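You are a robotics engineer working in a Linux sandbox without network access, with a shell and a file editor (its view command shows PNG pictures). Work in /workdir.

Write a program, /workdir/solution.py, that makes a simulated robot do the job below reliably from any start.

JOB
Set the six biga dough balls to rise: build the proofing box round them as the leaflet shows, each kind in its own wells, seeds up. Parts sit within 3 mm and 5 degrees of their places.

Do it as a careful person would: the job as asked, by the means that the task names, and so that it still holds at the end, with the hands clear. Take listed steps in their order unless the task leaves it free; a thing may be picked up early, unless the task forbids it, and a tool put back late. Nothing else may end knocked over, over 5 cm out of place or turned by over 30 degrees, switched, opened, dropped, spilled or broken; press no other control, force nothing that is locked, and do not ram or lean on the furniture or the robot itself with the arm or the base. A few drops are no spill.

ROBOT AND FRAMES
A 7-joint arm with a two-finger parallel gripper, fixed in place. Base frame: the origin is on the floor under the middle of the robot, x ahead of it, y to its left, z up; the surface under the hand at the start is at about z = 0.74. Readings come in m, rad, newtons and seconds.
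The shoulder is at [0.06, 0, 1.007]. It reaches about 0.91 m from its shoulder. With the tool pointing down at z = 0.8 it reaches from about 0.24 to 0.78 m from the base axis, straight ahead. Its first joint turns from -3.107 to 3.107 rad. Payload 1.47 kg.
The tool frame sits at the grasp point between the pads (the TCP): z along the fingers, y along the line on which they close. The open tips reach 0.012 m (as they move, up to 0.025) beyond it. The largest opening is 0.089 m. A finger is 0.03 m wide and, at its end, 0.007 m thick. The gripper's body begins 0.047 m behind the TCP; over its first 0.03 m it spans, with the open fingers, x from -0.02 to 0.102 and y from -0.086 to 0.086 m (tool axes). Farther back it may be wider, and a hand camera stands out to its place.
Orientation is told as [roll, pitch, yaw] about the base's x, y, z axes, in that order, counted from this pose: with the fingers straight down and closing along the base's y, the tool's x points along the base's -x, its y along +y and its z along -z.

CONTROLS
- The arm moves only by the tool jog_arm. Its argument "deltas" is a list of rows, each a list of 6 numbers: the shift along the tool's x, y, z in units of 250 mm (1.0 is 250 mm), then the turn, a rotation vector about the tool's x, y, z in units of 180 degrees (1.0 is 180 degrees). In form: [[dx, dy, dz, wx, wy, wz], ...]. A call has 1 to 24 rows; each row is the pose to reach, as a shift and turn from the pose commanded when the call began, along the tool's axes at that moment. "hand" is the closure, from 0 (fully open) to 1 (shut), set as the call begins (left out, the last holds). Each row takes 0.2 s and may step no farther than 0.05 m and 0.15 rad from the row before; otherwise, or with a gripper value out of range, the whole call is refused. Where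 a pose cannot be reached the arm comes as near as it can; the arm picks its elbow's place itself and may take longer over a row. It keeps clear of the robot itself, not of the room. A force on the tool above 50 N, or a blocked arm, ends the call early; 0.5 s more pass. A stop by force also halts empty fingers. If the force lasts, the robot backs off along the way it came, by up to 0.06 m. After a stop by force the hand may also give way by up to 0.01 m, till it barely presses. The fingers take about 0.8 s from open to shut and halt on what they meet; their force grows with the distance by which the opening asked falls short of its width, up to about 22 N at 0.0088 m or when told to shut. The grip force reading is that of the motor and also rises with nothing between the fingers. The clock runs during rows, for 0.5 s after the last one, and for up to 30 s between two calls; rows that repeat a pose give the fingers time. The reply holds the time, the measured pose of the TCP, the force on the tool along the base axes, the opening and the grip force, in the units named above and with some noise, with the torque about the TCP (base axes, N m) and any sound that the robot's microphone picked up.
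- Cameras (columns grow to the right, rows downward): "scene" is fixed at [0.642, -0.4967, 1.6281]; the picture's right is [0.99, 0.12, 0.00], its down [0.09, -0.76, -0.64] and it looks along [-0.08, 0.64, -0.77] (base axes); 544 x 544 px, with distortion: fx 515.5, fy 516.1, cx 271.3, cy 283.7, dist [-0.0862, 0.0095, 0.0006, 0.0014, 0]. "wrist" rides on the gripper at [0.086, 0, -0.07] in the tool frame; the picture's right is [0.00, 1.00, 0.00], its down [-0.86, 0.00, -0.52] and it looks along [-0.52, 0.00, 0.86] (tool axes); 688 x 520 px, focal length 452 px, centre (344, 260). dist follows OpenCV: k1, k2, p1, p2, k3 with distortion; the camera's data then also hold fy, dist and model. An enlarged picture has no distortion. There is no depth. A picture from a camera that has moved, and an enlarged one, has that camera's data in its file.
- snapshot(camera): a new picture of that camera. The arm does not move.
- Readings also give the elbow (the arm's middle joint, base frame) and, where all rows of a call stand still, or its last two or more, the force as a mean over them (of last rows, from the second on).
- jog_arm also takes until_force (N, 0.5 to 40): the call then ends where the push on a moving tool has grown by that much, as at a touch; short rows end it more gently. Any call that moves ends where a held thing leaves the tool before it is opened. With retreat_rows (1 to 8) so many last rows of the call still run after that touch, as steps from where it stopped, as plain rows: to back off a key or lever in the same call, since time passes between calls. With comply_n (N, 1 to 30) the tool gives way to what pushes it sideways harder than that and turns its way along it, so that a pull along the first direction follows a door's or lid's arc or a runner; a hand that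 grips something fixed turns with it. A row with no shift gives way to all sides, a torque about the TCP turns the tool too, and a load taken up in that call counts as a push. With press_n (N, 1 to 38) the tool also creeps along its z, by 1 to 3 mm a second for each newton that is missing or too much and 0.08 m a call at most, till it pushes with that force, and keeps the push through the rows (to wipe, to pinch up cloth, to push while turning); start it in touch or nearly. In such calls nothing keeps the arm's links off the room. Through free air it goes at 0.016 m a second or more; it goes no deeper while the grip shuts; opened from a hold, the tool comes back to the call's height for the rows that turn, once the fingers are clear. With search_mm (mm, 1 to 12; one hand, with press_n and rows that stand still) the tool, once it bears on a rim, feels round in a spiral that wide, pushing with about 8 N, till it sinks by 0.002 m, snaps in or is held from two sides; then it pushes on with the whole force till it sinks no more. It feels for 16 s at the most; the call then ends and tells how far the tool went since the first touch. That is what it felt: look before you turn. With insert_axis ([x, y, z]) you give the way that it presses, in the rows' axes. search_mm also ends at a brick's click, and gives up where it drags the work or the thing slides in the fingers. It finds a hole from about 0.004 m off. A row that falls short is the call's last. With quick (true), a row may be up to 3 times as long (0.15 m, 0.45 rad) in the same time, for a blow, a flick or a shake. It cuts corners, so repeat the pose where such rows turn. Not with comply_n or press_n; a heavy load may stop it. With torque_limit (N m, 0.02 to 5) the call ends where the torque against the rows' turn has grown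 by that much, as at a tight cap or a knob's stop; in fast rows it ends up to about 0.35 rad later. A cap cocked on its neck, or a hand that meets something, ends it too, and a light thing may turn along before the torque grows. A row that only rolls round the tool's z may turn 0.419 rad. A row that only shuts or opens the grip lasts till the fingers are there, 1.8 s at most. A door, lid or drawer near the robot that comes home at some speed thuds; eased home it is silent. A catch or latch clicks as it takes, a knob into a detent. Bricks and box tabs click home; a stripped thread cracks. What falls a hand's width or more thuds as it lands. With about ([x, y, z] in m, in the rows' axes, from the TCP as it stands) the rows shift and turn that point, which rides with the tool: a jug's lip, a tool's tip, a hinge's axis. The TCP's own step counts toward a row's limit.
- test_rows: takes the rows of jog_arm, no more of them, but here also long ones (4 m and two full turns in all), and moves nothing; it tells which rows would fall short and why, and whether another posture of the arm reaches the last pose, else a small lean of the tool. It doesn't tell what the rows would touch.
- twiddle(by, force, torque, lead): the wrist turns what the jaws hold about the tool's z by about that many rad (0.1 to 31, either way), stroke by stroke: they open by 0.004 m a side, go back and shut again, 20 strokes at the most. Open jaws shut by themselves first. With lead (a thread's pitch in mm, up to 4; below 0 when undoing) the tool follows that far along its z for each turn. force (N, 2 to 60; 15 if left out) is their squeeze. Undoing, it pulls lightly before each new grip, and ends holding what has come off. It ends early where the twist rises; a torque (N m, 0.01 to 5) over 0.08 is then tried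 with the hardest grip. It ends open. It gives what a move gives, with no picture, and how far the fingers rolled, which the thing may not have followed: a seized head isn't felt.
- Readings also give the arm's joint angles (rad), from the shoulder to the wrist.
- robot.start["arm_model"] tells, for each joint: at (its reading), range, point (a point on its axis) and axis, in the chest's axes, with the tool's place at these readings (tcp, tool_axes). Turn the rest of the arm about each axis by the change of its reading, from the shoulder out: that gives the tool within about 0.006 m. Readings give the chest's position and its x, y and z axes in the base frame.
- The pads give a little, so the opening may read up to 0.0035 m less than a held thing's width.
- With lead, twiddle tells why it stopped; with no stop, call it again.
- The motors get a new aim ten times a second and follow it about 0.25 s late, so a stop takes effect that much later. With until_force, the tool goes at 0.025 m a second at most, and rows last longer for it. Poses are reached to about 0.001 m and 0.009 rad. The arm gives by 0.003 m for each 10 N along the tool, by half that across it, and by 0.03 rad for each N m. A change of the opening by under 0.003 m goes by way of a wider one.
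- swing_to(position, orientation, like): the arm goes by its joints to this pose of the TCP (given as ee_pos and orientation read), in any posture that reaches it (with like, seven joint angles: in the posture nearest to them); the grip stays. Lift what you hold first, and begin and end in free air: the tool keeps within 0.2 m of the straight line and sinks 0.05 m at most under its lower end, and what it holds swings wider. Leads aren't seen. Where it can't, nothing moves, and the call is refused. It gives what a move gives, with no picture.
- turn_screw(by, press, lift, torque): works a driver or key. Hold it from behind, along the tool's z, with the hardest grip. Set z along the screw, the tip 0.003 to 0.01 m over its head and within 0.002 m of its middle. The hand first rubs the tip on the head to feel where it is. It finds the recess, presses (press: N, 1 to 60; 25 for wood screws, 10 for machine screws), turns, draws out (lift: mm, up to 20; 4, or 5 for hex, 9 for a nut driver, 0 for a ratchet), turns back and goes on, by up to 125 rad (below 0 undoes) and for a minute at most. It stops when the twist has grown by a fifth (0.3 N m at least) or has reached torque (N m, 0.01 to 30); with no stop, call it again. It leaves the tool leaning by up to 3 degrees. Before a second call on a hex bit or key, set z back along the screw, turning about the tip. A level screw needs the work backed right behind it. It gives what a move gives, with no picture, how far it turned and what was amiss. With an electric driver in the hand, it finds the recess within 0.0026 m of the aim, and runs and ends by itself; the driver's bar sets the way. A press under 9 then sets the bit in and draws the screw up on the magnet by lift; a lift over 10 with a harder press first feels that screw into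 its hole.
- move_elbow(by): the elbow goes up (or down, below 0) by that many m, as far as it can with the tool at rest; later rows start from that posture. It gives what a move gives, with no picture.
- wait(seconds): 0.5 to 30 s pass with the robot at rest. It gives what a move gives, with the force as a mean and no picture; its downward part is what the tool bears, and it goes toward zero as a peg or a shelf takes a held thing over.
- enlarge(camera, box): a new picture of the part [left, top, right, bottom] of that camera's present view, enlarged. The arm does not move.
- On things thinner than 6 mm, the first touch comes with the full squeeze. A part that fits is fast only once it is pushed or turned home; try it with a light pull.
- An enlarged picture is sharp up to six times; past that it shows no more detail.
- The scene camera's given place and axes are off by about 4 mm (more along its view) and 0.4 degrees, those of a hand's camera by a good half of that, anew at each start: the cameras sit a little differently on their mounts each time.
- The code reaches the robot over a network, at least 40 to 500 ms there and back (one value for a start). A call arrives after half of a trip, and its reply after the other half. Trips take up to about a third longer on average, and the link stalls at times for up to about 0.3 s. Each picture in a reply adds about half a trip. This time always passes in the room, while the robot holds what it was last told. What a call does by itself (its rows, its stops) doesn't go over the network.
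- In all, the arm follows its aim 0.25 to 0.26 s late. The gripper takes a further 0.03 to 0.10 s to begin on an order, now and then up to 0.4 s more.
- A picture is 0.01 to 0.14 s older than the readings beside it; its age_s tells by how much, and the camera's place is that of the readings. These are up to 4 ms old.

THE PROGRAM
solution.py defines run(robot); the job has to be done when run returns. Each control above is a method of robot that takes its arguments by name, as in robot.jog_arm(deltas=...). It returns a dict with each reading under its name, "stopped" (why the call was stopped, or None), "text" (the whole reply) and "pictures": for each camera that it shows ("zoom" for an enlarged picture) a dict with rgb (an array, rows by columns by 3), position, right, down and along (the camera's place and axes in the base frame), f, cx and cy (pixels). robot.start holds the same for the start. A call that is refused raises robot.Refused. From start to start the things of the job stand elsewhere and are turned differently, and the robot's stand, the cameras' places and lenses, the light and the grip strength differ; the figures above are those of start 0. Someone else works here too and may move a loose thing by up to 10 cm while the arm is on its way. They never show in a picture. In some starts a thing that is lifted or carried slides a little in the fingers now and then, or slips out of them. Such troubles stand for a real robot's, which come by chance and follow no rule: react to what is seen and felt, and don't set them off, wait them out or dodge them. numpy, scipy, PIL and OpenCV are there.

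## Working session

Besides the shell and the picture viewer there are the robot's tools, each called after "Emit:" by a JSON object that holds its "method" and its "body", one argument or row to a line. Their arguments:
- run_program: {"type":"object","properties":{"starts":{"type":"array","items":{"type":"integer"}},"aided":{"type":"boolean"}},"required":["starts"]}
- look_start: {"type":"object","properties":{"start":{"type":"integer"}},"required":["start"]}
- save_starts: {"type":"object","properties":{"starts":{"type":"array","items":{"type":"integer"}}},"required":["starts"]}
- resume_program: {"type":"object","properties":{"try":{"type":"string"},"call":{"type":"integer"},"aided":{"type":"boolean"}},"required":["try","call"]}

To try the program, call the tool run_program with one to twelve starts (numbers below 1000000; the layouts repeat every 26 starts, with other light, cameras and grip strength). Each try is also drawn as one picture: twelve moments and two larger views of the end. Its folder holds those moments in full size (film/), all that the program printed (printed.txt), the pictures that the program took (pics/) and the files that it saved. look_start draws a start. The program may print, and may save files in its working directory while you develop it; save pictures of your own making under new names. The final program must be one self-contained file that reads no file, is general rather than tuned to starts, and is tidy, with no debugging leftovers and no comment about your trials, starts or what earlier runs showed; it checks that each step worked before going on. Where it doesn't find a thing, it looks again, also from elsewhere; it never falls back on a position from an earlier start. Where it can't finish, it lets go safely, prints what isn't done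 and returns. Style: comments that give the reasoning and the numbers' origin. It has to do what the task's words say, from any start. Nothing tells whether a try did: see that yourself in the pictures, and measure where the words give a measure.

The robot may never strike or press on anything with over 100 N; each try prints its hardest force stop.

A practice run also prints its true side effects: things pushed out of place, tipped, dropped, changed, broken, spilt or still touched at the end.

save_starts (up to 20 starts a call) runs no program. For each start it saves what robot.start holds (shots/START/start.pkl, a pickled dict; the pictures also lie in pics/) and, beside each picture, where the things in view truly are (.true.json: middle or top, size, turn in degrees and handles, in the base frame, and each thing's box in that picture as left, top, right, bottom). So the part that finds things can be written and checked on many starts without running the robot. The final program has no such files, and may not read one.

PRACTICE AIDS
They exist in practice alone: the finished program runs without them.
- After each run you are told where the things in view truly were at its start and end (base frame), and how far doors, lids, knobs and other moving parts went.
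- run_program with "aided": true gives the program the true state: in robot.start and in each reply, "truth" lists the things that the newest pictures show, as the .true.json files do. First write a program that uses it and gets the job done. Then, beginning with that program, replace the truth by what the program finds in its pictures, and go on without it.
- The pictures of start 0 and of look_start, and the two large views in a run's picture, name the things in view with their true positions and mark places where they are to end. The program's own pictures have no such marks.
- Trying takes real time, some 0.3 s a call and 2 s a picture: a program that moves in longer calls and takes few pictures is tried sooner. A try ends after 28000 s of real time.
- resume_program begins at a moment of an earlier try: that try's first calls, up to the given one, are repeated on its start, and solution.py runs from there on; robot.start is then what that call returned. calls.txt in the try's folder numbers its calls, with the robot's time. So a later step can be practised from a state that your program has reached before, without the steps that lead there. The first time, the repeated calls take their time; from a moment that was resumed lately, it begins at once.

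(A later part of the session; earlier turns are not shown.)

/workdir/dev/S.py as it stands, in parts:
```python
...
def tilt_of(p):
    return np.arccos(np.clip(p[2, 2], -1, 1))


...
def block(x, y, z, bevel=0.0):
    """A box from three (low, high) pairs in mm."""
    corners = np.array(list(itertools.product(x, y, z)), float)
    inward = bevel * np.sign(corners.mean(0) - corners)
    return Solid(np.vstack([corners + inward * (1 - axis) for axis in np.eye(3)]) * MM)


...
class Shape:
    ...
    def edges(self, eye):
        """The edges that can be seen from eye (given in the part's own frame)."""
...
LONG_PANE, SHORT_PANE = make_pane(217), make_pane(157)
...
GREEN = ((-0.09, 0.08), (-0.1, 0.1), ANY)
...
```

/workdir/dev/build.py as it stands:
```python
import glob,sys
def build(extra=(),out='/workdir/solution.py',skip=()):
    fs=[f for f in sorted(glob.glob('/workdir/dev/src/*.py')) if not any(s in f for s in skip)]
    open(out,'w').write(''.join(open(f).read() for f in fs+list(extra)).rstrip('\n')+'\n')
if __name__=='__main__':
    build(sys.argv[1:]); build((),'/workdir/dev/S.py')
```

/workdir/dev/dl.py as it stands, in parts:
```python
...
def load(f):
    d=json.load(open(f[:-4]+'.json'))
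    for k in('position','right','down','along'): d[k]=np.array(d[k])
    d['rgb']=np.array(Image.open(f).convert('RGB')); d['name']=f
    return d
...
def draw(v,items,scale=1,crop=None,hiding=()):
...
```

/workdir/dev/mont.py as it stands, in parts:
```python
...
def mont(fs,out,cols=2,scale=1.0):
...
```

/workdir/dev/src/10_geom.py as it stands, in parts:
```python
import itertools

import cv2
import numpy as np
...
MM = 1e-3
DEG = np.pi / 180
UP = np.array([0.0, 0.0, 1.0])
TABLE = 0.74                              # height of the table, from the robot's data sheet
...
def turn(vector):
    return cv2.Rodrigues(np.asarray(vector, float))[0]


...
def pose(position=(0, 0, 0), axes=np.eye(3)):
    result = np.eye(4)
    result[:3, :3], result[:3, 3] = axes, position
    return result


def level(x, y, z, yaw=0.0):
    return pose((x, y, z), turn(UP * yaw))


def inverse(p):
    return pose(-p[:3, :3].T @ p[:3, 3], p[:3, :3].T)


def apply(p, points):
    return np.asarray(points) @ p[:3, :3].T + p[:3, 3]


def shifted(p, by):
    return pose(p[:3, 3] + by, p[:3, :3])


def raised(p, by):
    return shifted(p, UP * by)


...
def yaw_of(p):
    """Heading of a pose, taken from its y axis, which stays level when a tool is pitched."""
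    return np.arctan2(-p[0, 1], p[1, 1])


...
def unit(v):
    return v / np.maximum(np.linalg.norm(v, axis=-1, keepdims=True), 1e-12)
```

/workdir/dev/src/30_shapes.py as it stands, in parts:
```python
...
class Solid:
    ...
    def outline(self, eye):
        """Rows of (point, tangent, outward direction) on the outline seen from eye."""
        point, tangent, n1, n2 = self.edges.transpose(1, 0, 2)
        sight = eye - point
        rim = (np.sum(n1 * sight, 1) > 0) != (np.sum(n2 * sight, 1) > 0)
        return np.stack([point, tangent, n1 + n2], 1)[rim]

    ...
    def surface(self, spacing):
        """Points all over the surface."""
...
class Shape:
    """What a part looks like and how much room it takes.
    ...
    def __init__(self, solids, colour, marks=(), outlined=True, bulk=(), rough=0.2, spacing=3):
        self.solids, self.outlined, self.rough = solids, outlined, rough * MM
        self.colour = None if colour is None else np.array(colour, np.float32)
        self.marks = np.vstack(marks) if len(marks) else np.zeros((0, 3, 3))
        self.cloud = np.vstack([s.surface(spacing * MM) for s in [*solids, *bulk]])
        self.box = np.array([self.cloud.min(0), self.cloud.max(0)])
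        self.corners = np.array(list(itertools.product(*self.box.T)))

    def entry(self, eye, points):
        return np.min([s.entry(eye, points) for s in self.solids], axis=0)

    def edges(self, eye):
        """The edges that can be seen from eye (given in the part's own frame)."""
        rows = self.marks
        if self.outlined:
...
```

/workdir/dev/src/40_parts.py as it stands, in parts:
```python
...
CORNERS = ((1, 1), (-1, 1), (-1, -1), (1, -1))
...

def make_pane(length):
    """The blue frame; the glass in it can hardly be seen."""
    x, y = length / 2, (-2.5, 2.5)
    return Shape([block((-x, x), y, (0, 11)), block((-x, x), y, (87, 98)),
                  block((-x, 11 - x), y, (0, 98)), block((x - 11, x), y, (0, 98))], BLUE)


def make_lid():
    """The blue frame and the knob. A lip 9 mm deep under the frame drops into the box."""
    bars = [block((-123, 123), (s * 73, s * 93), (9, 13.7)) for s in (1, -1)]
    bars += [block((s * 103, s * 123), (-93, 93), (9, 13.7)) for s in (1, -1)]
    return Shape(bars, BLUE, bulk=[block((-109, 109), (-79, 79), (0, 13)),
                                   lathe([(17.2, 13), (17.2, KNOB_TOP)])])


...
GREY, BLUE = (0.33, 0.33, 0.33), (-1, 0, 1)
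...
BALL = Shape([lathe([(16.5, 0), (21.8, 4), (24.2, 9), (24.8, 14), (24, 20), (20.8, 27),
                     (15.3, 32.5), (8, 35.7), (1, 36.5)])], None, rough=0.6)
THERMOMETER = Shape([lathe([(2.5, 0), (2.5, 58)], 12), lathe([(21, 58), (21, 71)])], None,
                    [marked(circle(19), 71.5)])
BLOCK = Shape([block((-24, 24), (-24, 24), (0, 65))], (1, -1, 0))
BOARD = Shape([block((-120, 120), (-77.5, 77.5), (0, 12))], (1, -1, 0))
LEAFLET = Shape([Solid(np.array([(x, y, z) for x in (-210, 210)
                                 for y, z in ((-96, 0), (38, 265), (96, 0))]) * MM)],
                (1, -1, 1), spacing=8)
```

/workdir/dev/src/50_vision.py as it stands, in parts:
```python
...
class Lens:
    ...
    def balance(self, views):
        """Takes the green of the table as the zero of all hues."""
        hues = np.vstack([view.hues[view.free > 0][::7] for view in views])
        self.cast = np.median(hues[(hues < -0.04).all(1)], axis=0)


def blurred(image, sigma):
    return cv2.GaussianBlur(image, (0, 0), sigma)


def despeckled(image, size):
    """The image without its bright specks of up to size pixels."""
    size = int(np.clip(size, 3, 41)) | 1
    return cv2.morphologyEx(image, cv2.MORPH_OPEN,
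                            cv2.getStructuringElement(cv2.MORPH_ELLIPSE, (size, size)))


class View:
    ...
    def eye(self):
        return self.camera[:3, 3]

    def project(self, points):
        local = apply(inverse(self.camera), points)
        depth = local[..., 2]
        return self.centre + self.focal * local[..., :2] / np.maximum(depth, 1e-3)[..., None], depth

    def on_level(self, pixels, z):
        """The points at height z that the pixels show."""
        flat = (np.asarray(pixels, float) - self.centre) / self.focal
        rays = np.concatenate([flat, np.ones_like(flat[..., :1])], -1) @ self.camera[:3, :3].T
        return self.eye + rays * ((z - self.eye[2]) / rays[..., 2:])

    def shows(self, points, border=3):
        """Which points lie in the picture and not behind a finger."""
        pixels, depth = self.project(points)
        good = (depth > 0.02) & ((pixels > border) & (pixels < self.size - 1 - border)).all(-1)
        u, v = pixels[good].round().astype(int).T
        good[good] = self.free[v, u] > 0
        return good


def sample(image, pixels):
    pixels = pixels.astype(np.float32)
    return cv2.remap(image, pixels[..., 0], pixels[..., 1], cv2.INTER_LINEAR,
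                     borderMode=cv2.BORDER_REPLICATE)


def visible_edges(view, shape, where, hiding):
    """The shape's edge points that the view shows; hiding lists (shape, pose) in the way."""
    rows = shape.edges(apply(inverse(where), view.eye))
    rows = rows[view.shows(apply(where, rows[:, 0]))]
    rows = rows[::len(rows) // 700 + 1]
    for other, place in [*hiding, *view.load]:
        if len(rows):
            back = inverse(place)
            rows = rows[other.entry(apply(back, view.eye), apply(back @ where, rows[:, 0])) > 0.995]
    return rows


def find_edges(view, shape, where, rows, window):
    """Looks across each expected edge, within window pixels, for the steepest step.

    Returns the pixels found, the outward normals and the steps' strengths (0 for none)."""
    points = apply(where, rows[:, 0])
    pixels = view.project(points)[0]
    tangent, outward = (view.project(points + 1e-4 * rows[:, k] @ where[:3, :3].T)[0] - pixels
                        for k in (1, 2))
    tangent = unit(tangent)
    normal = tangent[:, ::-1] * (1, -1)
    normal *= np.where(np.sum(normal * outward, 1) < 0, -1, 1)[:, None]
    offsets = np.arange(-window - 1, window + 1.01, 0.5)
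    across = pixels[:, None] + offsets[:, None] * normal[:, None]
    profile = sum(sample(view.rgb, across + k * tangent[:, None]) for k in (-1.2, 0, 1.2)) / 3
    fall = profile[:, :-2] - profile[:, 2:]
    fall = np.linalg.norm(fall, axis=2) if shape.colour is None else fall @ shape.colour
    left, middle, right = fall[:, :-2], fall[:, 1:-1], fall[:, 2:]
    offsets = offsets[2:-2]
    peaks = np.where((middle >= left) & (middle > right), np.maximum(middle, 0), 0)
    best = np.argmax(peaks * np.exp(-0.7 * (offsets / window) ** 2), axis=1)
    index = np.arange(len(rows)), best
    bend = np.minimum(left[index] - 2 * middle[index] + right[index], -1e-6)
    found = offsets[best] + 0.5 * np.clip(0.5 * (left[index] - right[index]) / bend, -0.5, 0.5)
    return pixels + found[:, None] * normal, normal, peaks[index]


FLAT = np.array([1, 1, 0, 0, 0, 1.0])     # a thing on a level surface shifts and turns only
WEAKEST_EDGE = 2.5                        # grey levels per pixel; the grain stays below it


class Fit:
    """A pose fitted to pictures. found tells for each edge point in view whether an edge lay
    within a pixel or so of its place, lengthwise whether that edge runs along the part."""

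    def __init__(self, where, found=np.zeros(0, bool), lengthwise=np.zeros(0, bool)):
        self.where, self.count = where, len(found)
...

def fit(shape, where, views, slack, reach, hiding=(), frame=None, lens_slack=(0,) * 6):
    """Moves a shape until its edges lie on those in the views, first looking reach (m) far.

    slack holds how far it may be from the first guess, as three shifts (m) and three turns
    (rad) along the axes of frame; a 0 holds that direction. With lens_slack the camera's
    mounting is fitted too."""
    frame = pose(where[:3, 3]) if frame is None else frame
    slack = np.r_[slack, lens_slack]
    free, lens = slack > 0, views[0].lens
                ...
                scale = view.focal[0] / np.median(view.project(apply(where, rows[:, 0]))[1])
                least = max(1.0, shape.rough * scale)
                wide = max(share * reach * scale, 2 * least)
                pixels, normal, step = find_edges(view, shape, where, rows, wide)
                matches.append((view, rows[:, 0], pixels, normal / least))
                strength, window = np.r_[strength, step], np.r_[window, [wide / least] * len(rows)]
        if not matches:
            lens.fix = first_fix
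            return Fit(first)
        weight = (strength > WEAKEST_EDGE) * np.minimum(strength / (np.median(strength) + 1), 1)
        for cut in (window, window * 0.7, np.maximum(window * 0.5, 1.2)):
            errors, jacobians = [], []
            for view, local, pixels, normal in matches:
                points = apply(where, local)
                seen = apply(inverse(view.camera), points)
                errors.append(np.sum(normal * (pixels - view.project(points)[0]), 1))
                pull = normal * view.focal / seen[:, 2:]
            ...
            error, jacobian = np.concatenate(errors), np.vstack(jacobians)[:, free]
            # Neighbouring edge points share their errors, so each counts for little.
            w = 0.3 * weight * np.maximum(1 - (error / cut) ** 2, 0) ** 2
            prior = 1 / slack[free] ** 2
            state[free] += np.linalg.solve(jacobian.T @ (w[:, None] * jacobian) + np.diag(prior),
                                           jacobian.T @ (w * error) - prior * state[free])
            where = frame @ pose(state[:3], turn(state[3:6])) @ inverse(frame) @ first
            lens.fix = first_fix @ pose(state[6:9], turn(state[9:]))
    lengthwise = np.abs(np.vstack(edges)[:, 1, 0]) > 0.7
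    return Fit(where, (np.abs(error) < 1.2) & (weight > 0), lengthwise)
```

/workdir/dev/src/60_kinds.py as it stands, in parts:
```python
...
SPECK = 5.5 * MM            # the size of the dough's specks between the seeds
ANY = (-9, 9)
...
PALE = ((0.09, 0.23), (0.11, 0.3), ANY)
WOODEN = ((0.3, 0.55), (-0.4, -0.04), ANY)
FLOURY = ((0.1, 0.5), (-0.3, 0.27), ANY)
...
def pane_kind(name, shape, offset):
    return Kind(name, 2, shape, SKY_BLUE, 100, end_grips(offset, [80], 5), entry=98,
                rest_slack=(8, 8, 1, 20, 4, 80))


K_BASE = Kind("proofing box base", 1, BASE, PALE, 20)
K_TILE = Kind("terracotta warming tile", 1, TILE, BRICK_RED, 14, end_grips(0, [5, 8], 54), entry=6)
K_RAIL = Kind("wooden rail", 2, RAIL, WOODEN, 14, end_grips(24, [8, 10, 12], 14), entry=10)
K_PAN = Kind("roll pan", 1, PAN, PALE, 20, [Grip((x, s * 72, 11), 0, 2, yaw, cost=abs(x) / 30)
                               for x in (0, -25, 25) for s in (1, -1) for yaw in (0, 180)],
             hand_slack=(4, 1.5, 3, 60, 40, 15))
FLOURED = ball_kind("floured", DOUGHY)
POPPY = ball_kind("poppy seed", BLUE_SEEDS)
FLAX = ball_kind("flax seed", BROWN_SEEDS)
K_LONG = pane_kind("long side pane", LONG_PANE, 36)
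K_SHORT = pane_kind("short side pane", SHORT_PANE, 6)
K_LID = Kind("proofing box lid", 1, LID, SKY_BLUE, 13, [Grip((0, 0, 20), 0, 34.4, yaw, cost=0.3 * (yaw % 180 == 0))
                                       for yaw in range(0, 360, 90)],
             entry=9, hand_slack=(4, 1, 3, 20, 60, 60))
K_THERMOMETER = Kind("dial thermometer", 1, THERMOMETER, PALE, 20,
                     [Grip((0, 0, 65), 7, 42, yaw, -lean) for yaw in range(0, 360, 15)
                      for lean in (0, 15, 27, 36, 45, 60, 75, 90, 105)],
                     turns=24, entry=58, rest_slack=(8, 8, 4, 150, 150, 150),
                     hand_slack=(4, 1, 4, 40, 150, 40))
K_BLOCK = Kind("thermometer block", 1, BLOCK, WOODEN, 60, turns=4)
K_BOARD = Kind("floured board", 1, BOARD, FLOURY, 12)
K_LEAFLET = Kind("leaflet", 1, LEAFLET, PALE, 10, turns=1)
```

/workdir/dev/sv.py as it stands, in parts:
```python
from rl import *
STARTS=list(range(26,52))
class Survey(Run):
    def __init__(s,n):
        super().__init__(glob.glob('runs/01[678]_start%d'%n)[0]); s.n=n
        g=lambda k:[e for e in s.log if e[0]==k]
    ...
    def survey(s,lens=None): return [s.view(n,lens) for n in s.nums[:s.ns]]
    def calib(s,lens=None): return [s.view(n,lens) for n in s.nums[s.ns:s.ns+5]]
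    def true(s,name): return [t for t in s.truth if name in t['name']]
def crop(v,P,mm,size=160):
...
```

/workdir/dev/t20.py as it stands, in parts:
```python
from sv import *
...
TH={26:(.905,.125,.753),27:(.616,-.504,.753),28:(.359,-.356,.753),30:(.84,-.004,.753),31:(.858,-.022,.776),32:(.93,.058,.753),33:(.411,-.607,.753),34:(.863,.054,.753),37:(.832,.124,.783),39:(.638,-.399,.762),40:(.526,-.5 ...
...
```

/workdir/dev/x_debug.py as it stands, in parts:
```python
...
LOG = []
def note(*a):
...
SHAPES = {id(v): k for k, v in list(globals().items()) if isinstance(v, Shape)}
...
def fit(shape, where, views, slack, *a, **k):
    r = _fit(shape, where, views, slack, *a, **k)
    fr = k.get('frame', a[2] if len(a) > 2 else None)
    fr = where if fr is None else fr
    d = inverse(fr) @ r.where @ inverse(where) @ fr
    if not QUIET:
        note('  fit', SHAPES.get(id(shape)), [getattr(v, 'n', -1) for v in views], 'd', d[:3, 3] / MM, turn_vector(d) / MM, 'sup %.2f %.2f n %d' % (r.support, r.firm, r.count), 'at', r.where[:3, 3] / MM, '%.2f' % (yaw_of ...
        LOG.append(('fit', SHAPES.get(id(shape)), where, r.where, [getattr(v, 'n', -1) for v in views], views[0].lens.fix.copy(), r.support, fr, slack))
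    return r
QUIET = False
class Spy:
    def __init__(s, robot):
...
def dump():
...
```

```bash
cd /workdir && cat > dev/src/55_match.py <<'E'
SEED_LINE = 14 * MM                       # the seeds reach down to about a ball's widest part


def outline_scores(view, shape, where, shifts, hiding, width):
    """For each shift of a shape, how well its edges stand out in the view (0 to 1), and the
    share of them that can be seen. Colours are compared width (m) either side of an edge."""
    rows = visible_edges(view, shape, where, hiding, most=110)
    if len(rows) < 12:
        return np.zeros((2, len(shifts)))
    points = apply(where, rows[:, 0])
    pixels, depth = view.project(points + shifts[:, None])
    scale = view.focal[0] / np.median(depth)
    normal = edge_normals(view, where, rows) * max(width * scale, 1.0)
    # Only the part of the picture that is needed gets filtered.
    low = np.clip(pixels.min((0, 1)) - 8 * MM * scale, 0, view.size - 8).astype(int)
    high = np.clip(pixels.max((0, 1)) + 8 * MM * scale, 8, view.size).astype(int)
    image, at = view.log[low[1]:high[1], low[0]:high[0]], pixels - low

    def contrast(picture):
        picture = blurred(picture, 0.5 * max(width * scale, 1.0))
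        step = sample(picture, at - normal) - sample(picture, at + normal)
        grey = step.mean(2, keepdims=True)
        size = np.sqrt(np.square(grey[..., 0]) + 4 * np.square(step - grey).sum(2))
        return size / (size + 0.1)          # a faint edge counts nearly as much as a sharp one

    score = contrast(image)
    if shape is BALL:
        # Seeds make edges everywhere. So the seeded part is judged without its specks, and
        # specks beyond the outline show that it is in the wrong place.
        plain = despeckled(image, SPECK * scale)
        specks = blurred(np.minimum((image - plain).mean(2), 0.3), MM * scale)
        score = np.where(rows[:, 0, 2] > SEED_LINE, contrast(plain), score)
        score -= 2 * sample(specks, at + unit(normal) * 3 * MM * scale)
    seen = sample(view.free, pixels) * ((pixels > 2) & (pixels < view.size - 3)).all(2)
    return np.array([(score * seen).sum(1) / np.maximum(seen.sum(1), 0.7 * len(rows)),
                     np.full(len(shifts), min(len(rows) / 60, 1))])


def search(shape, where, views, spans, hiding=(), axes=np.eye(3), finest=0.5 * MM):
    """Tries all shifts within spans (m, along axes), first on a coarse grid, then on finer
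    ones round the best. Unlike fit, this cannot be caught by a wrong edge nearby."""
    spans, step = np.array(spans, float), max(max(spans) / 8, 2 * MM)
    while True:
        steps = [step * np.arange(-n, n + 1) for n in np.floor(spans / step + 0.5)]
        shifts = np.stack(np.meshgrid(*steps), -1).reshape(-1, 3) @ axes.T
        score, share = np.stack([outline_scores(view, shape, where, shifts, hiding,
                                                max(0.6 * step, MM)) for view in views], 1)
        mean = (score * share).sum(0) / np.maximum(share.sum(0), 1)
        where = shifted(where, shifts[mean.argmax()])
        if step <= finest:
            return Fit(where, mean.max(), score[-1, mean.argmax()])
        spans, step = np.minimum(spans, step), step / 2


E
python3 - <<'E'
p='/workdir/dev/src/50_vision.py'; s=open(p).read()
s=s.replace('def visible_edges(view, shape, where, hiding):','def visible_edges(view, shape, where, hiding, most=700):').replace('len(rows) // 700 + 1','len(rows) // most + 1')
a=s.index('def find_edges'); b=s.index('    offsets = np.arange(-window')
s=s[:a]+'''def edge_normals(view, where, rows):
    """For each edge point, the direction in the picture that leads outward across it."""
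    points = apply(where, rows[:, 0])
    tangent, outward = (view.project(points + 1e-4 * rows[:, k] @ where[:3, :3].T)[0]
                        - view.project(points)[0] for k in (1, 2))
    normal = unit(tangent)[:, ::-1] * (1, -1)
    return normal * np.where(np.sum(normal * outward, 1) < 0, -1, 1)[:, None]


def find_edges(view, shape, where, rows, window):
    """Looks across each expected edge, within window pixels, for the steepest step.

    Returns the pixels found, the outward normals and the steps' strengths (0 for none)."""
    pixels, normal = view.project(apply(where, rows[:, 0]))[0], edge_normals(view, where, rows)
    tangent = normal[:, ::-1] * (1, -1)
'''+s[b:]
a=s.index('FLAT = np'); b=s.index('def fit(')
s=s[:a]+'''WEAKEST_EDGE = 2.5                        # grey levels per pixel; the grain stays below it

# A pose matched to pictures. support tells from 0 to 1 how well all its edges were found,
# firm the same for those that most surely tell whether it is still there.
Fit = namedtuple("Fit", "where support firm")


'''+s[b:]
s=s.replace('return Fit(first)','return Fit(first, 0, 0)')
a=s.index('    lengthwise = np.abs(np.vstack(edges)')
s=s[:a]+'''    # A part that has slid along its length still matches its long edges, so both sorts of
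    # edge must be found, and in the newest view, before its place is trusted.
    found = (np.abs(error) < 1.2) & (weight > 0)
    newest, lengthwise = found[len(found) - len(edges[-1]):], np.abs(edges[-1][:, 1, 0]) > 0.7
    return Fit(where, found.mean(), min(newest[sort].sum() / max(sort.sum(), 8)
                                        for sort in (lengthwise, ~lengthwise)))


'''
s=s.replace('''        return self.eye + rays * ((z - self.eye[2]) / rays[..., 2:])
''','''        return self.eye + rays * ((z - self.eye[2]) / rays[..., 2:])

    def cover(self, shape, where):
        """A mask of the pixels that a shape takes up."""
        mask = np.zeros_like(self.free)
        for solid in shape.solids:
            pixels, depth = self.project(apply(where, solid.corners))
            if depth.min() > 0.01:
                cv2.fillConvexPoly(mask, cv2.convexHull(pixels.round().astype(np.int32)), 1)
        return cv2.dilate(mask, np.ones((5, 5), np.uint8))
''')
open(p,'w').write(s)
p='/workdir/dev/src/10_geom.py'; s=open(p).read()
s=s.replace('import itertools\n','import itertools\nfrom collections import namedtuple\n'); open(p,'w').write(s)
p='/workdir/dev/x_debug.py'; s=open(p).read()
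s=s.replace("'sup %.2f %.2f n %d' % (r.support, r.firm, r.count)","'sup %.2f %.2f' % (r.support, r.firm)")
s=s.replace("QUIET = False\n","""_search = search
def search(shape, where, views, spans, *a, **k):
    r = _search(shape, where, views, spans, *a, **k)
    if not QUIET:
        note('  search', SHAPES.get(id(shape)), [getattr(v, 'n', -1) for v in views], 'd', (r.where - where)[:3, 3] / MM, 'sup %.2f %.2f' % (r.support, r.firm), 'at', r.where[:3, 3] / MM)
        LOG.append(('fit', SHAPES.get(id(shape)), where, r.where, [getattr(v, 'n', -1) for v in views], views[0].lens.fix.copy(), r.support, where, spans))
    return r
QUIET = False
""")
open(p,'w').write(s)
p='/workdir/dev/src/60_kinds.py'; s=open(p).read()
s=s.replace('WOODEN = ((0.3, 0.55), (-0.4, -0.04), ANY)','WOODEN = ((0.24, 0.55), (-0.4, 0.03), ANY)')
open(p,'w').write(s)
E
cat > dev/src/65_find.py <<'E'
# --------------------------------------------------------------------------------------
# Finding things
# --------------------------------------------------------------------------------------

CELL = 4 * MM               # the grid of the maps that show the table from above


def likeness(view, tint, scale):
    """From 0 to 1, how well each pixel fits a tint; scale is in pixels per metre."""
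    hues, specks = view.hues - view.lens.cast, 0
    if tint[2] != ANY:
        grey = view.log[..., 1]
        specks = blurred(np.minimum(grey - despeckled(grey, SPECK * scale), 0.3), 3 * MM * scale)
        hues = blurred(hues, 2 * MM * scale)
    return np.prod([np.clip(np.minimum(value - low, high - value) / 0.04 + 0.5, 0, 1)
                    * np.ones_like(view.free, np.float32)
                    for value, (low, high) in zip((hues[..., 0], hues[..., 1], specks), tint)], 0)


class Overhead:
    """A part of the table as seen from straight above, pieced together from views."""

    def __init__(self, views, low, high):
        self.views, self.corner = views, np.array(low[:2])
        self.size = tuple(int(side / CELL) for side in high[:2] - self.corner)

    def place(self, column, row):
        return self.corner + CELL * np.array([column, row]).T

    def map(self, tint, z, known=()):
        """+0.5 where the views show the tint at height z, -0.5 where not, 0 where unseen.

        Pixels that show a known thing count against the tint, but only a little, as that
        thing may be hiding the one looked for."""
        total = 0
        cells = np.array([[CELL, 0, self.corner[0]], [0, CELL, self.corner[1]], [0, 0, z], [0, 0, 1]])
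        for view in self.views:
            taken = np.max([0 * view.free] + [view.cover(*k) for k in [*known, *view.load]], 0)
            match = likeness(view, tint, view.focal[0] / (view.eye[2] - z)) * (1 - taken) - 0.5
            weight = view.free * (1 - np.float32(0.8) * taken)
            lens = np.vstack([np.c_[np.diag(view.focal), view.centre], (0, 0, 1)])
            total += cv2.warpPerspective(np.dstack([match * weight, weight]).astype(np.float32),
                                         lens @ inverse(view.camera)[:3] @ cells, self.size,
                                         flags=cv2.INTER_LINEAR | cv2.WARP_INVERSE_MAP)
        return total[..., 0] / np.maximum(total[..., 1], 0.2)

    def sightings(self, kind, z, known, most):
        """(score, pose) where the kind's footprint has its tint and the surroundings do not."""
        tinted = self.map(kind.tint, z, known)
        radius = np.hypot(*kind.shape.corners.T[:2]).max()
        half = int(radius / CELL) + 5
        yaws = np.arange(0, 2 * np.pi / len(kind.turns), max(2 * CELL / radius, 4 * DEG))
        scores = []
        for yaw in yaws:
            inside = np.zeros((2 * half + 1,) * 2, np.uint8)
            for solid in kind.shape.solids:
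                flat = apply(level(0, 0, 0, yaw), solid.corners)[:, :2] / CELL + half
                cv2.fillConvexPoly(inside, cv2.convexHull((16 * flat).astype(np.int32)), 1, shift=4)
            around = cv2.dilate(inside, np.ones((7, 7), np.uint8)) - inside
            kernel = np.float32(inside / inside.sum() - around / around.sum())
            scores.append(cv2.filter2D(tinted, -1, kernel, borderType=cv2.BORDER_CONSTANT))
        best, which, found = np.max(scores, 0), np.argmax(scores, 0), []
        while len(found) < most and best.max() > 0.1:
            row, column = np.unravel_index(best.argmax(), best.shape)
            found.append((best.max(), level(*self.place(column, row), z - kind.face,
                                            yaws[which[row, column]])))
            span = np.maximum(0.9 * kind.shape.box[1, :2], 0.02)
            flat = apply(found[-1][1], [(*span * c, 0) for c in CORNERS])[:, :2] - self.corner
            cv2.fillConvexPoly(best, (flat / CELL).round().astype(np.int32), 0)
        return found


def thermometer_rests(x, y):
    """The ways in which the thermometer can rest with its head over a point: on its rim and
    its stem's tip, on its rim alone, on its face, and upright on the block."""
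    for tilt, height, headings in ((72, 22, 24), (90, 21, 24), (180, 6.5, 1), (0, 71.5, 1)):
        for k in range(headings):
            axes = turn(UP * 2 * np.pi * k / headings) @ turn((0, tilt * DEG, 0))
            yield pose(np.array([x, y, TABLE + height * MM]) - axes @ THERMOMETER_HEAD, axes)


def pin_down(kind, where, views, hiding):
    """Matches a kind's edges to the views, from a sighting that may be a centimetre off."""
    views = [view for view in views if view.shows(apply(where, kind.shape.corners)).mean() > 0.2]
    if not views:
        return Fit(where, 0, 0)
    if kind.shape is BALL:
        return search(BALL, raised(where, 6 * MM), views, np.array([12, 12, 6]) * MM, hiding)
    if kind is K_THERMOMETER:
        tried = [search(THERMOMETER, rest, views[-3:], (14 * MM, 14 * MM, 0), hiding, finest=2 * MM)
                 for rest in thermometer_rests(*where[:2, 3])]
        fits = [fit(THERMOMETER, t.where, views, (0.003, 0.003, 0.002, 0.04, 0.04, 0.15), 3 * MM,
                    hiding, pose(apply(t.where, THERMOMETER_HEAD)))
                for t in sorted(tried, key=lambda t: -t.support)[:6]]
        return max(fits, key=lambda f: f.support)
    for reach in (12 * MM, 4 * MM):
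        found = fit(kind.shape, where, views, kind.rest_slack * (2, 2, 1, 1, 1, 1), reach, hiding,
                    level(*where[:3, 3], yaw_of(where)))
        where = found.where
    return found
E
sed -i 's/^BLOCK = Shape/THERMOMETER_HEAD = np.array([0, 0, 64.5]) * MM\nBLOCK = Shape/' dev/src/40_parts.py
sed -i 's/SKY_BLUE, 100, end/SKY_BLUE, 94, end/' dev/src/60_kinds.py
python3 dev/build.py dev/x_debug.py dev/x_aided.py
cat > dev/t23.py <<'E'
from sv import *
from t20 import TH
import sys,time
KS=[K_BASE,K_PAN,K_LID,K_TILE,K_LEAFLET,K_LONG,K_SHORT,K_RAIL,POPPY,FLAX,FLOURED,K_BOARD,K_THERMOMETER,K_BLOCK]
for n in [int(a) for a in sys.argv[1:]]:
    s=Survey(n); L=s.lens; vs=s.survey(L); L.balance(vs); o=Overhead(vs,np.array([0,-.85]),np.array([1.1,.95])); t0=time.time(); out=[]; known=[]; res=[]
    for k in KS:
        t1=time.time()
        T=[np.array(t['centre']) for t in s.true(k.name)] or ([np.array(TH[n])] if k is K_THERMOMETER and n in TH else [])
        z=TABLE+k.face+(8*MM if k.entry>.09 else 0)
        f=o.sightings(k,z,known,k.count+(8 if k is FLOURED else 1))
        if k is K_THERMOMETER: f+=o.sightings(k,TABLE+.075,known,1)
        fs=[(a,pin_down(k,w,vs,known)) for a,w in f]
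        def tag(w):
            c0=apply(w,k.shape.box.mean(0)); d=min([np.hypot(*(c-c0)[:2]) for c in T]+[9]); return '*%.0f'%(d/MM) if d<.03 else ''
        fs.sort(key=lambda x:-x[0]*.5-x[1].support)
        known+=[(k.shape,r.where) for a,r in fs[:k.count]]; res+=[(k.name,r.where) for a,r in fs[:k.count]]
        out.append(k.name.split()[-1 if k in(K_BASE,K_LID,K_TILE,K_RAIL,K_PAN,K_BLOCK,K_BOARD,K_THERMOMETER) else 0][:5]+' '+' '.join('%d/%d%s'%(100*a,100*r.support,tag(r.where)) for a,r in fs[:k.count+1])+(' (%.0fs)'%(time.time()-t1) if time.time()-t1>3 else ''))
    print(n,'%.0fs'%(time.time()-t0),' | '.join(out),flush=True)
    pickle.dump(res,open('/tmp/det%d.pkl'%n,'wb'))
    if n==int(sys.argv[1]): mont([draw(v,known) for v in vs[:6]],'v/a.png',3,.7)
E
python3 dev/t23.py 29 31 44
```

```text
29 44s base 83/95*1 63/15 | pan 93/96*1 48/10 | lid 84/88*1 25/30 | tile 89/99*1 36/43 | leafl 44/72 48/62 | long 60/70*3 45/54*5 42/38 | short 50/78*1 39/77*2 28/23 (4s) | rail 86/97*1 85/97*1 56/33 (3s) | poppy 76/73*1 77/71*2 33/47 | flax 85/69*1 66/68*2 24/17 | flour 81/82*1 76/79*1 50/45 (4s) | board 86/90 49/58 | therm 51/66 74/49 (11s) | block 63/100 33/16
31 40s base 85/93*1 62/10 | pan 92/81*0 48/16 | lid 85/92*0 25/40 | tile 90/80*1 33/27 | leafl 52/61 48/12 | long 58/78*1 62/52*7 45/49 (3s) | short 44/57*3 25/13 25/6 | rail 81/95*1 87/91*1 51/45 (4s) | poppy 48/71*0 51/67*0 24/8 | flax 57/70*1 48/61*1 24/8 | flour 88/76*1 81/71*2 48/49 | board 73/87 46/47 | therm 75/77*1 61/62*27 (12s) | block 72/100 39/100
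44 48s base 86/94*0 63/36 (3s) | pan 93/91*1 43/27 | lid 84/94*1 25/32 | tile 90/96*1 34/43 | leafl 48/98 33/20 | long 67/63*1 50/65*1 42/33 | short 51/75*1 49/65*1 40/13 (3s) | rail 81/97*1 79/80*1 55/25 (4s) | poppy 78/68*1 72/65*1 24/23 | flax 81/79*1 78/77*0 24/23 | flour 40/72*1 42/67*0 45/46 (5s) | board 82/92 42/47 | therm 73/44 41/49 (14s) | block 75/100 47/27
```

View /workdir/v/a.png

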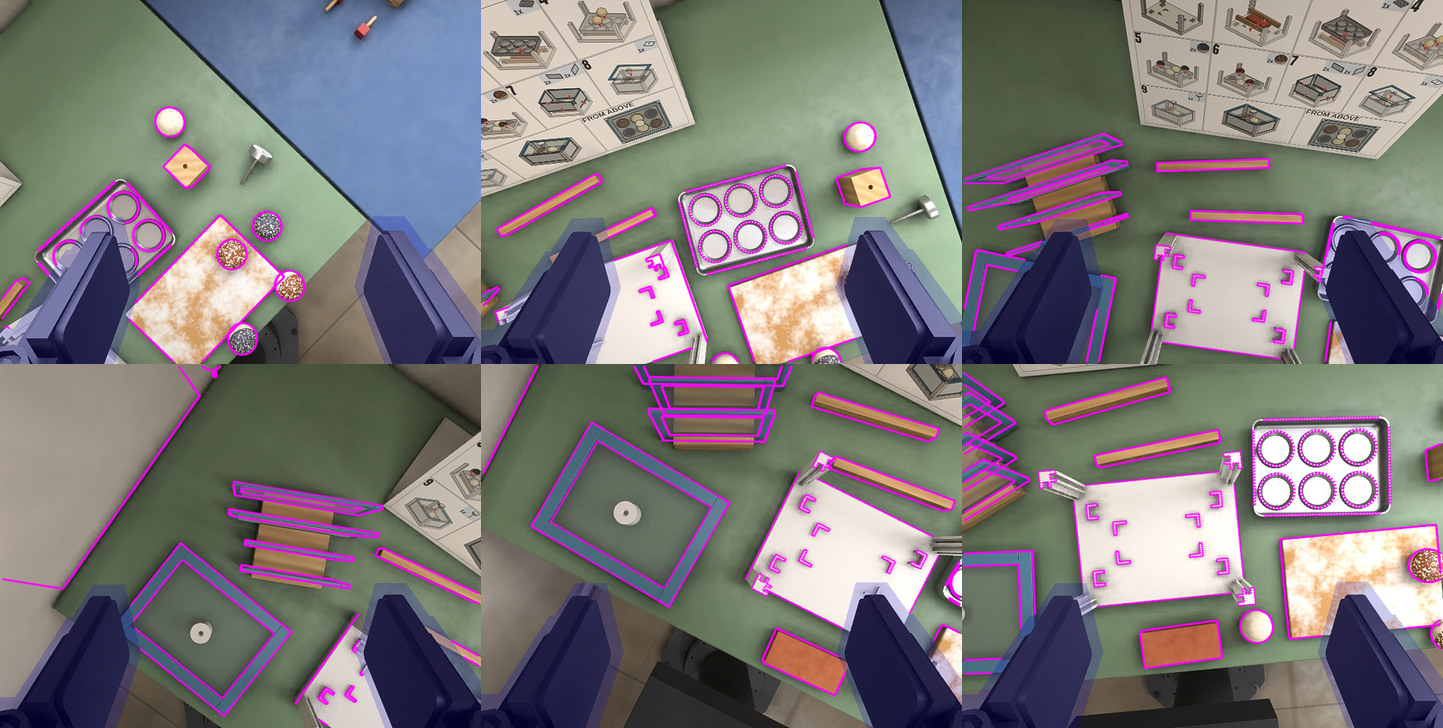

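```bash
cd /workdir && cat > dev/t24.py <<'E'
from sv import *
ims=[]
for n in (29,44):
    s=Survey(n); res=pickle.load(open('/tmp/det%d.pkl'%n,'rb'))
    it=[(LONG_PANE if 'long' in k else SHORT_PANE,w) for k,w in res if 'pane' in k]
    c=np.mean([w[:3,3] for _,w in it],0)+.05*UP
    vs=sorted(s.survey()+s.calib(),key=lambda v:np.linalg.norm(v.project(c)[0]-(344,220)))[:1]
    for v in vs:
        a=draw(v,it,3,crop=20); ims.append(a)
        p=(v.project(c)[0]*3).astype(int); ims.append(cv2.resize(v.raw,None,fx=3,fy=3,interpolation=cv2.INTER_CUBIC)[max(p[1]-270,0):p[1]+270,max(p[0]-370,0):p[0]+370])
    print([(t['centre'],t['yaw'],t['size']) for t in s.true('pane')]); print([(w[:3,3]/MM,yaw_of(w)/DEG,tilt_of(w)/DEG) for _,w in it])
mont(ims,'v/a.png',2,.9)
E
python3 dev/t24.py; ls runs
```

```text
[([0.54, 0.294, 0.797], -64.0, [0.157, 0.005, 0.098]), ([0.576, 0.311, 0.797], -64.0, [0.157, 0.005, 0.098]), ([0.611, 0.329, 0.797], -64.0, [0.217, 0.005, 0.098]), ([0.647, 0.347, 0.797], -64.0, [0.217, 0.005, 0.098])]
[(array([648.31, 349.56, 749.19]), np.float64(116.19268113249132), np.float64(0.41158573205367943)), (array([615.42, 334.77, 750.94]), np.float64(116.25339080989951), np.float64(2.9785413889949486)), (array([538.47, 294.27, 749.21]), np.float64(116.23504297226151), np.float64(1.312139765034845)), (array([574.48, 312.26, 747.96]), np.float64(116.20947680757261), np.float64(1.2299968952409621))]
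[([0.27, 0.616, 0.797], -26.0, [0.157, 0.005, 0.098]), ([0.287, 0.652, 0.797], -26.0, [0.157, 0.005, 0.098]), ([0.305, 0.688, 0.797], -26.0, [0.217, 0.005, 0.098]), ([0.323, 0.724, 0.797], -26.0, [0.217, 0.005, 0.098])]
[(array([321.3 , 723.44, 747.68]), np.float64(153.49026003870787), np.float64(1.1887595632675287)), (array([303.43, 687.38, 748.16]), np.float64(153.49522027073957), np.float64(1.2722725104173647)), (array([268.52, 615.19, 748.01]), np.float64(153.4634424699454), np.float64(1.2074806016924255)), (array([286.29, 651.56, 749.42]), np.float64(153.5178631757754), np.float64(0.9236612262680824))]
003_start0
004_start0
005_start0
006_start0
007_start0
007_start11
007_start14
008_start0
008_start11
008_start22
009_start11
009_start22
010_start0
011_start0
012_start0
013_start0
014_start0
015_start0
016_start26
016_start27
016_start28
016_start29
016_start30
016_start31
016_start32
016_start33
016_start34
017_start35
017_start36
017_start37
017_start38
017_start39
017_start40
017_start41
017_start42
017_start43
018_start44
018_start45
018_start46
018_start47
018_start48
018_start49
018_start50
018_start51
```

View /workdir/v/a.png

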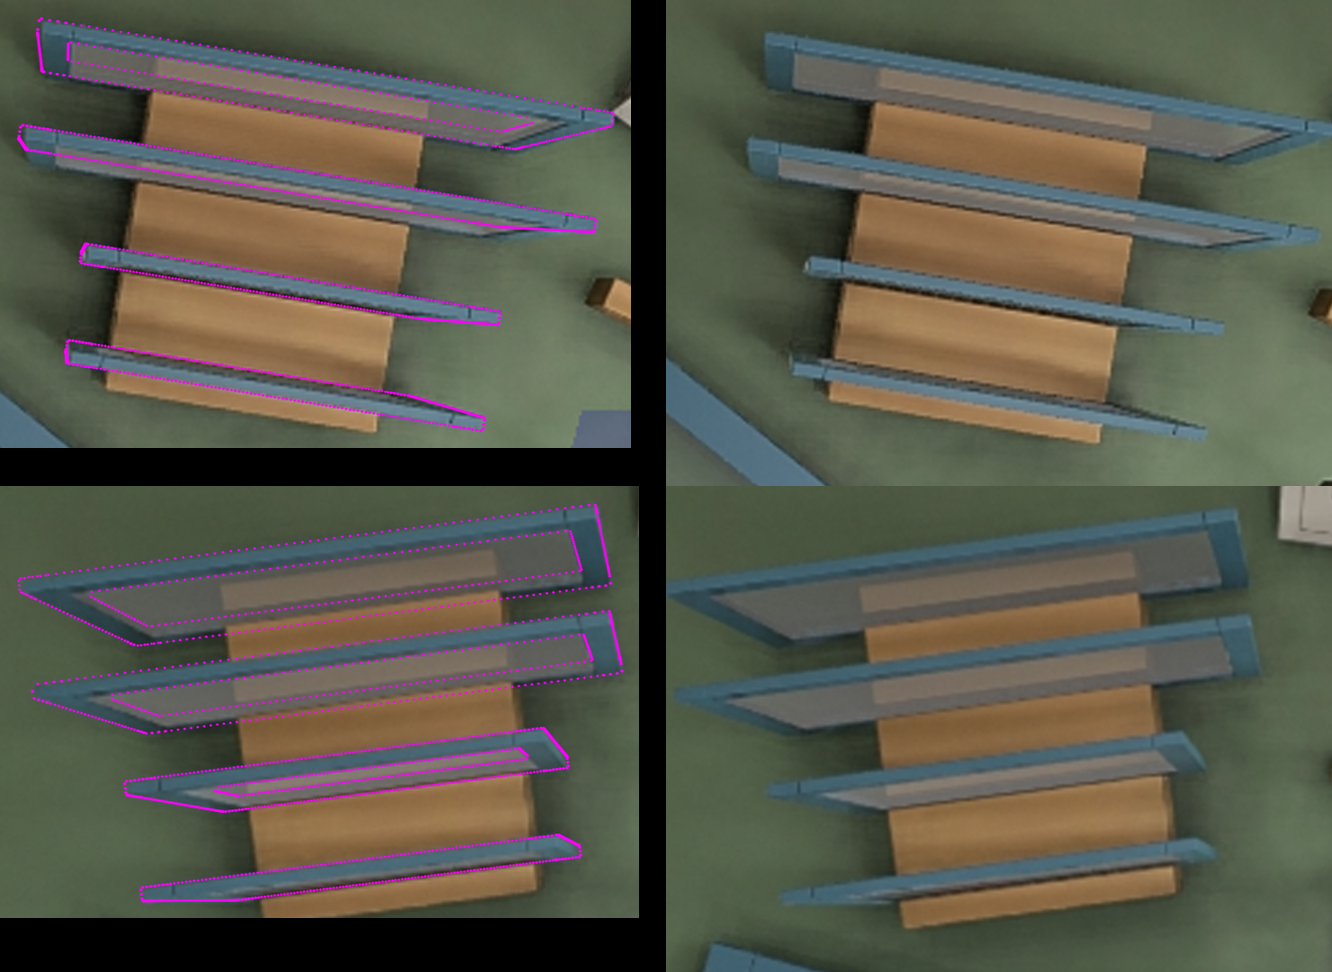

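```bash
cd /workdir && python3 - <<'E'
p='/workdir/dev/src/40_parts.py'; s=open(p).read()
a=s.index('def make_pane'); b=s.index('def make_lid')
s=s[:a]+'''def make_pane(length):
    """The blue bars along the top and the sides; the glass between them can hardly be seen."""
    x, y = length / 2, (-2.5, 2.5)
    return Shape([block((-x, x), y, (86, 98)), block((-x, 13 - x), y, (0, 98)),
                  block((x - 13, x), y, (0, 98))], BLUE, bulk=[block((-x, x), (-1, 1), (0, 98))])


'''+s[b:]
s=s.replace('''for y, z in ((-96, 0), (38, 265), (96, 0))]) * MM)],
                (1, -1, 1), spacing=8)''','''for y, z in ((-40, 0), (94, 265), (152, 0))]) * MM)],
                (1, -1, 1), spacing=8)      # its origin lies 40 mm in from its front edge''')
open(p,'w').write(s)
p='/workdir/dev/src/30_shapes.py'; s=open(p).read()
s=s.replace('''        self.cloud = np.vstack([s.surface(spacing * MM) for s in [*solids, *bulk]])
''','''        self.bodies = [*solids, *bulk]
        self.cloud = np.vstack([s.surface(spacing * MM) for s in self.bodies])
''')
s=s.replace('''        self.corners = np.array(list(itertools.product(*self.box.T)))

    def entry(self, eye, points):
        return''','''        self.corners = np.array(list(itertools.product(*self.box.T)))
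        self.middle, self.radius = self.box.mean(0), np.linalg.norm(self.box[1] - self.box[0]) / 2

    def entry(self, eye, points):
        if not (unit(points - eye) @ (self.middle - eye) + 1e-9).clip(0).max(initial=0) ** 2 \\
                > np.sum(np.square(self.middle - eye)) - self.radius ** 2:
            return np.full(len(points), np.inf)         # all rays pass far from the part
        return''')
open(p,'w').write(s)
p='/workdir/dev/src/50_vision.py'; s=open(p).read()
s=s.replace('''        for solid in shape.solids:
            pixels, depth = self.project(apply(where, solid.corners))''','''        for solid in shape.bodies:
            pixels, depth = self.project(apply(where, solid.corners))''')
open(p,'w').write(s)
p='/workdir/dev/src/65_find.py'; s=open(p).read()
s=s.replace('''    def __init__(self, views, low, high):
        self.views, self.corner = views, np.array(low[:2])
        self.size = tuple(int(side / CELL) for side in high[:2] - self.corner)

    def place(self, column, row):
        return self.corner + CELL * np.array([column, row]).T
''','''    def __init__(self, views, outline):
        """outline holds points on the table; things are looked for within their hull."""
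        self.views, self.corner = views, outline.min(0) - 0.1
        self.size = tuple(int(side / CELL) for side in outline.max(0) + 0.1 - self.corner)
        self.within = np.zeros(self.size[::-1], np.uint8)
        cv2.fillConvexPoly(self.within, cv2.convexHull(self.cells(outline)), 1)

    def cells(self, points):
        return ((points[..., :2] - self.corner) / CELL).round().astype(np.int32)

    def place(self, column, row):
        return self.corner + CELL * np.array([column, row]).T

    def bare_table(self):
        """Points at which the views show the table's green."""
        green = cv2.erode(np.uint8(self.map(GREEN, TABLE) > 0.2), np.ones((3, 3), np.uint8))
        return self.place(*np.nonzero(green)[::-1])
''')
s=s.replace('np.max(scores, 0), np.argmax(scores, 0), []','np.max(scores, 0) * self.within, np.argmax(scores, 0), []')
s=s.replace('''            flat = apply(found[-1][1], [(*span * c, 0) for c in CORNERS])[:, :2] - self.corner
            cv2.fillConvexPoly(best, (flat / CELL).round().astype(np.int32), 0)''','''            spent = apply(found[-1][1], [(*span * c, 0) for c in CORNERS])
            cv2.fillConvexPoly(best, self.cells(spent), 0)''')
s=s.replace('''            taken = np.max([0 * view.free] + [view.cover(*k) for k in [*known, *view.load]], 0)
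''','''            taken = view.cover([*known, *view.load])
''')
open(p,'w').write(s)
p='/workdir/dev/src/50_vision.py'; s=open(p).read()
a=s.index('    def cover('); b=s.index('    def shows(')
s=s[:a]+'''    def cover(self, parts):
        """A mask of the pixels that the parts, given as (shape, pose), take up."""
        mask = np.zeros_like(self.free)
        for shape, where in parts:
            for solid in shape.bodies:
                pixels, depth = self.project(apply(where, solid.corners))
                if depth.min() > 0.01:
                    cv2.fillConvexPoly(mask, cv2.convexHull(pixels.round().astype(np.int32)), 1)
        return cv2.dilate(mask, np.ones((5, 5), np.uint8))

'''+s[b:]
open(p,'w').write(s)
p='/workdir/dev/t23.py'; s=open(p).read()
s=s.replace("o=Overhead(vs,np.array([0,-.85]),np.array([1.1,.95]));","o=Overhead(vs,Overhead(vs,np.array([(-.3,-1),(1.1,1)])).bare_table());")
open(p,'w').write(s)
E
python3 dev/build.py dev/x_debug.py dev/x_aided.py
(OMP_NUM_THREADS=1 OPENBLAS_NUM_THREADS=1 python3 dev/t23.py 26 27 28 29 30 31 > /tmp/a.txt &  OMP_NUM_THREADS=1 OPENBLAS_NUM_THREADS=1 python3 dev/t23.py 37 39 40 41 44 47 > /tmp/b.txt; wait); cat /tmp/a.txt /tmp/b.txt | sed 's/base.*leafl/leafl/'
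```

```text
26 35s leafl 53/87 30/11 | long 51/70*1 59/59*1 37/40 | short 45/58*1 35/19 30/16 | rail 83/95*2 82/95*1 42/54 (3s) | poppy 74/68*1 72/66*2 27/20 | flax 79/75*2 77/70*2 27/20 | flour 74/76*2 80/73*3 46/44 (3s) | board 82/80 32/13 | therm 27/100 69/74*2 (7s) | block 75/85 46/24
27 29s leafl 47/60 33/15 | long 59/72*1 50/69*1 38/22 | short 41/66*1 34/59*1 29/17 | rail 84/98*1 77/94*1 42/50 | poppy 72/71*1 73/67*1 19/7 | flax 76/77*1 80/68*0 19/7 | flour 83/76*1 82/73*1 43/49 | board 82/95 40/18 | therm 57/81 45/71 (5s) | block 67/100 45/22
28 32s leafl 52/70 37/12 | long 47/77*0 54/70*2 36/48 | short 44/65*1 34/68*2 29/15 | rail 84/95*2 79/96*2 45/51 | poppy 64/65*2 63/61*2 21/21 | flax 64/76*1 63/64*2 21/21 | flour 85/76*1 60/57*1 47/44 (3s) | board 71/89 32/0 | therm 37/85*1 41/77 (7s) | block 77/100 34/100
29 29s leafl 48/62 33/10 | long 60/88*2 45/84*2 41/33 | short 51/73*1 39/65*2 27/23 | rail 86/97*1 84/97*1 51/15 | poppy 74/73*1 77/71*1 33/48 | flax 84/69*1 66/68*2 20/5 | flour 80/82*1 76/79*1 47/47 | board 86/90 34/44 | therm 36/67 37/63 (6s) | block 65/100 34/21
30 36s leafl 54/97 30/20 | long 71/72*1 62/77*1 44/53 | short 50/72*1 48/73*2 38/18 | rail 84/98*0 82/74*1 43/55 (3s) | poppy 80/69*1 77/69*2 19/9 | flax 84/78*0 86/68*1 19/9 | flour 81/81*1 70/82*1 39/46 (4s) | board 83/90 32/48 | therm 33/89*1 23/74*3 (6s) | block 74/100 46/24
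31 31s leafl 52/73 35/1 | long 64/71*1 60/66*2 44/39 | short 44/62*1 30/16 28/7 | rail 80/96*1 86/91*1 46/9 | poppy 51/67*0 48/68*0 19/7 | flax 57/70*1 48/61*1 19/7 | flour 87/76*1 82/71*2 44/47 | board 73/87 31/9 | therm 75/77*1 60/62*27 (6s) | block 74/100 33/31
37 37s leafl 51/63 38/15 | long 69/69*2 54/72*1 44/31 | short 49/76*1 38/71*2 32/17 | rail 81/95*1 85/92*1 46/12 | poppy 78/71*1 78/66*2 20/0 | flax 76/76*1 80/67*1 20/0 | flour 60/81*1 53/64*2 47/50 | board 76/93 29/45 | therm 82/64*2 40/54 (9s) | block 59/100 32/35
39 32s leafl 49/84 28/30 | long 43/80*1 53/71*2 36/37 | short 48/80*1 41/74*1 27/44 | rail 75/98*1 79/91*0 44/14 | poppy 81/71*1 73/67*1 23/6 | flax 80/78*1 80/78*0 23/6 | flour 75/69*1 46/72*3 34/50 (4s) | board 85/92 30/38 | therm 32/74*1 39/59 (6s) | block 64/92 39/34
40 33s leafl 46/58 33/11 | long 62/74*1 58/73*0 42/50 | short 44/66*1 27/28 29/15 | rail 84/98*1 85/96*1 47/13 | poppy 82/75*1 84/73*0 36/42 | flax 84/81*1 82/80*1 20/8 | flour 83/83*1 40/59*1 43/45 | board 75/88 29/9 | therm 83/69*6 37/74 (9s) | block 30/19 29/17
41 29s leafl 46/87 32/49 | long 58/74*1 60/70*2 44/42 | short 47/68*2 24/43*9 30/30 | rail 82/99*1 76/98*2 43/47 | poppy 79/73*1 76/65*2 19/9 | flax 80/79*1 83/77*1 19/9 | flour 83/80*1 50/62*0 44/47 | board 81/92 33/27 | therm 68/86*1 42/58 (4s) | block 67/100 40/100
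44 38s leafl 48/76 35/23 | long 66/70*1 52/76*1 43/33 | short 53/78*1 36/73*1 33/18 | rail 85/98*1 81/80*1 45/25 | poppy 77/68*1 72/65*1 23/17 | flax 80/79*1 77/77*1 23/17 | flour 39/72*1 42/67*0 45/46 (4s) | board 83/92 33/45 | therm 31/82 24/76 (8s) | block 75/100 46/27
47 35s leafl 49/60 33/9 | long 55/81*1 67/71*1 37/56 | short 47/76*1 45/74*1 29/33 | rail 81/96*2 75/95*1 46/24 (3s) | poppy 77/67*2 73/69*2 20/12 | flax 75/77*2 70/73*3 20/12 | flour 75/81*1 52/67*4 44/52 (3s) | board 85/88 38/16 | therm 66/85 49/77 (8s) | block 78/99 43/22
```

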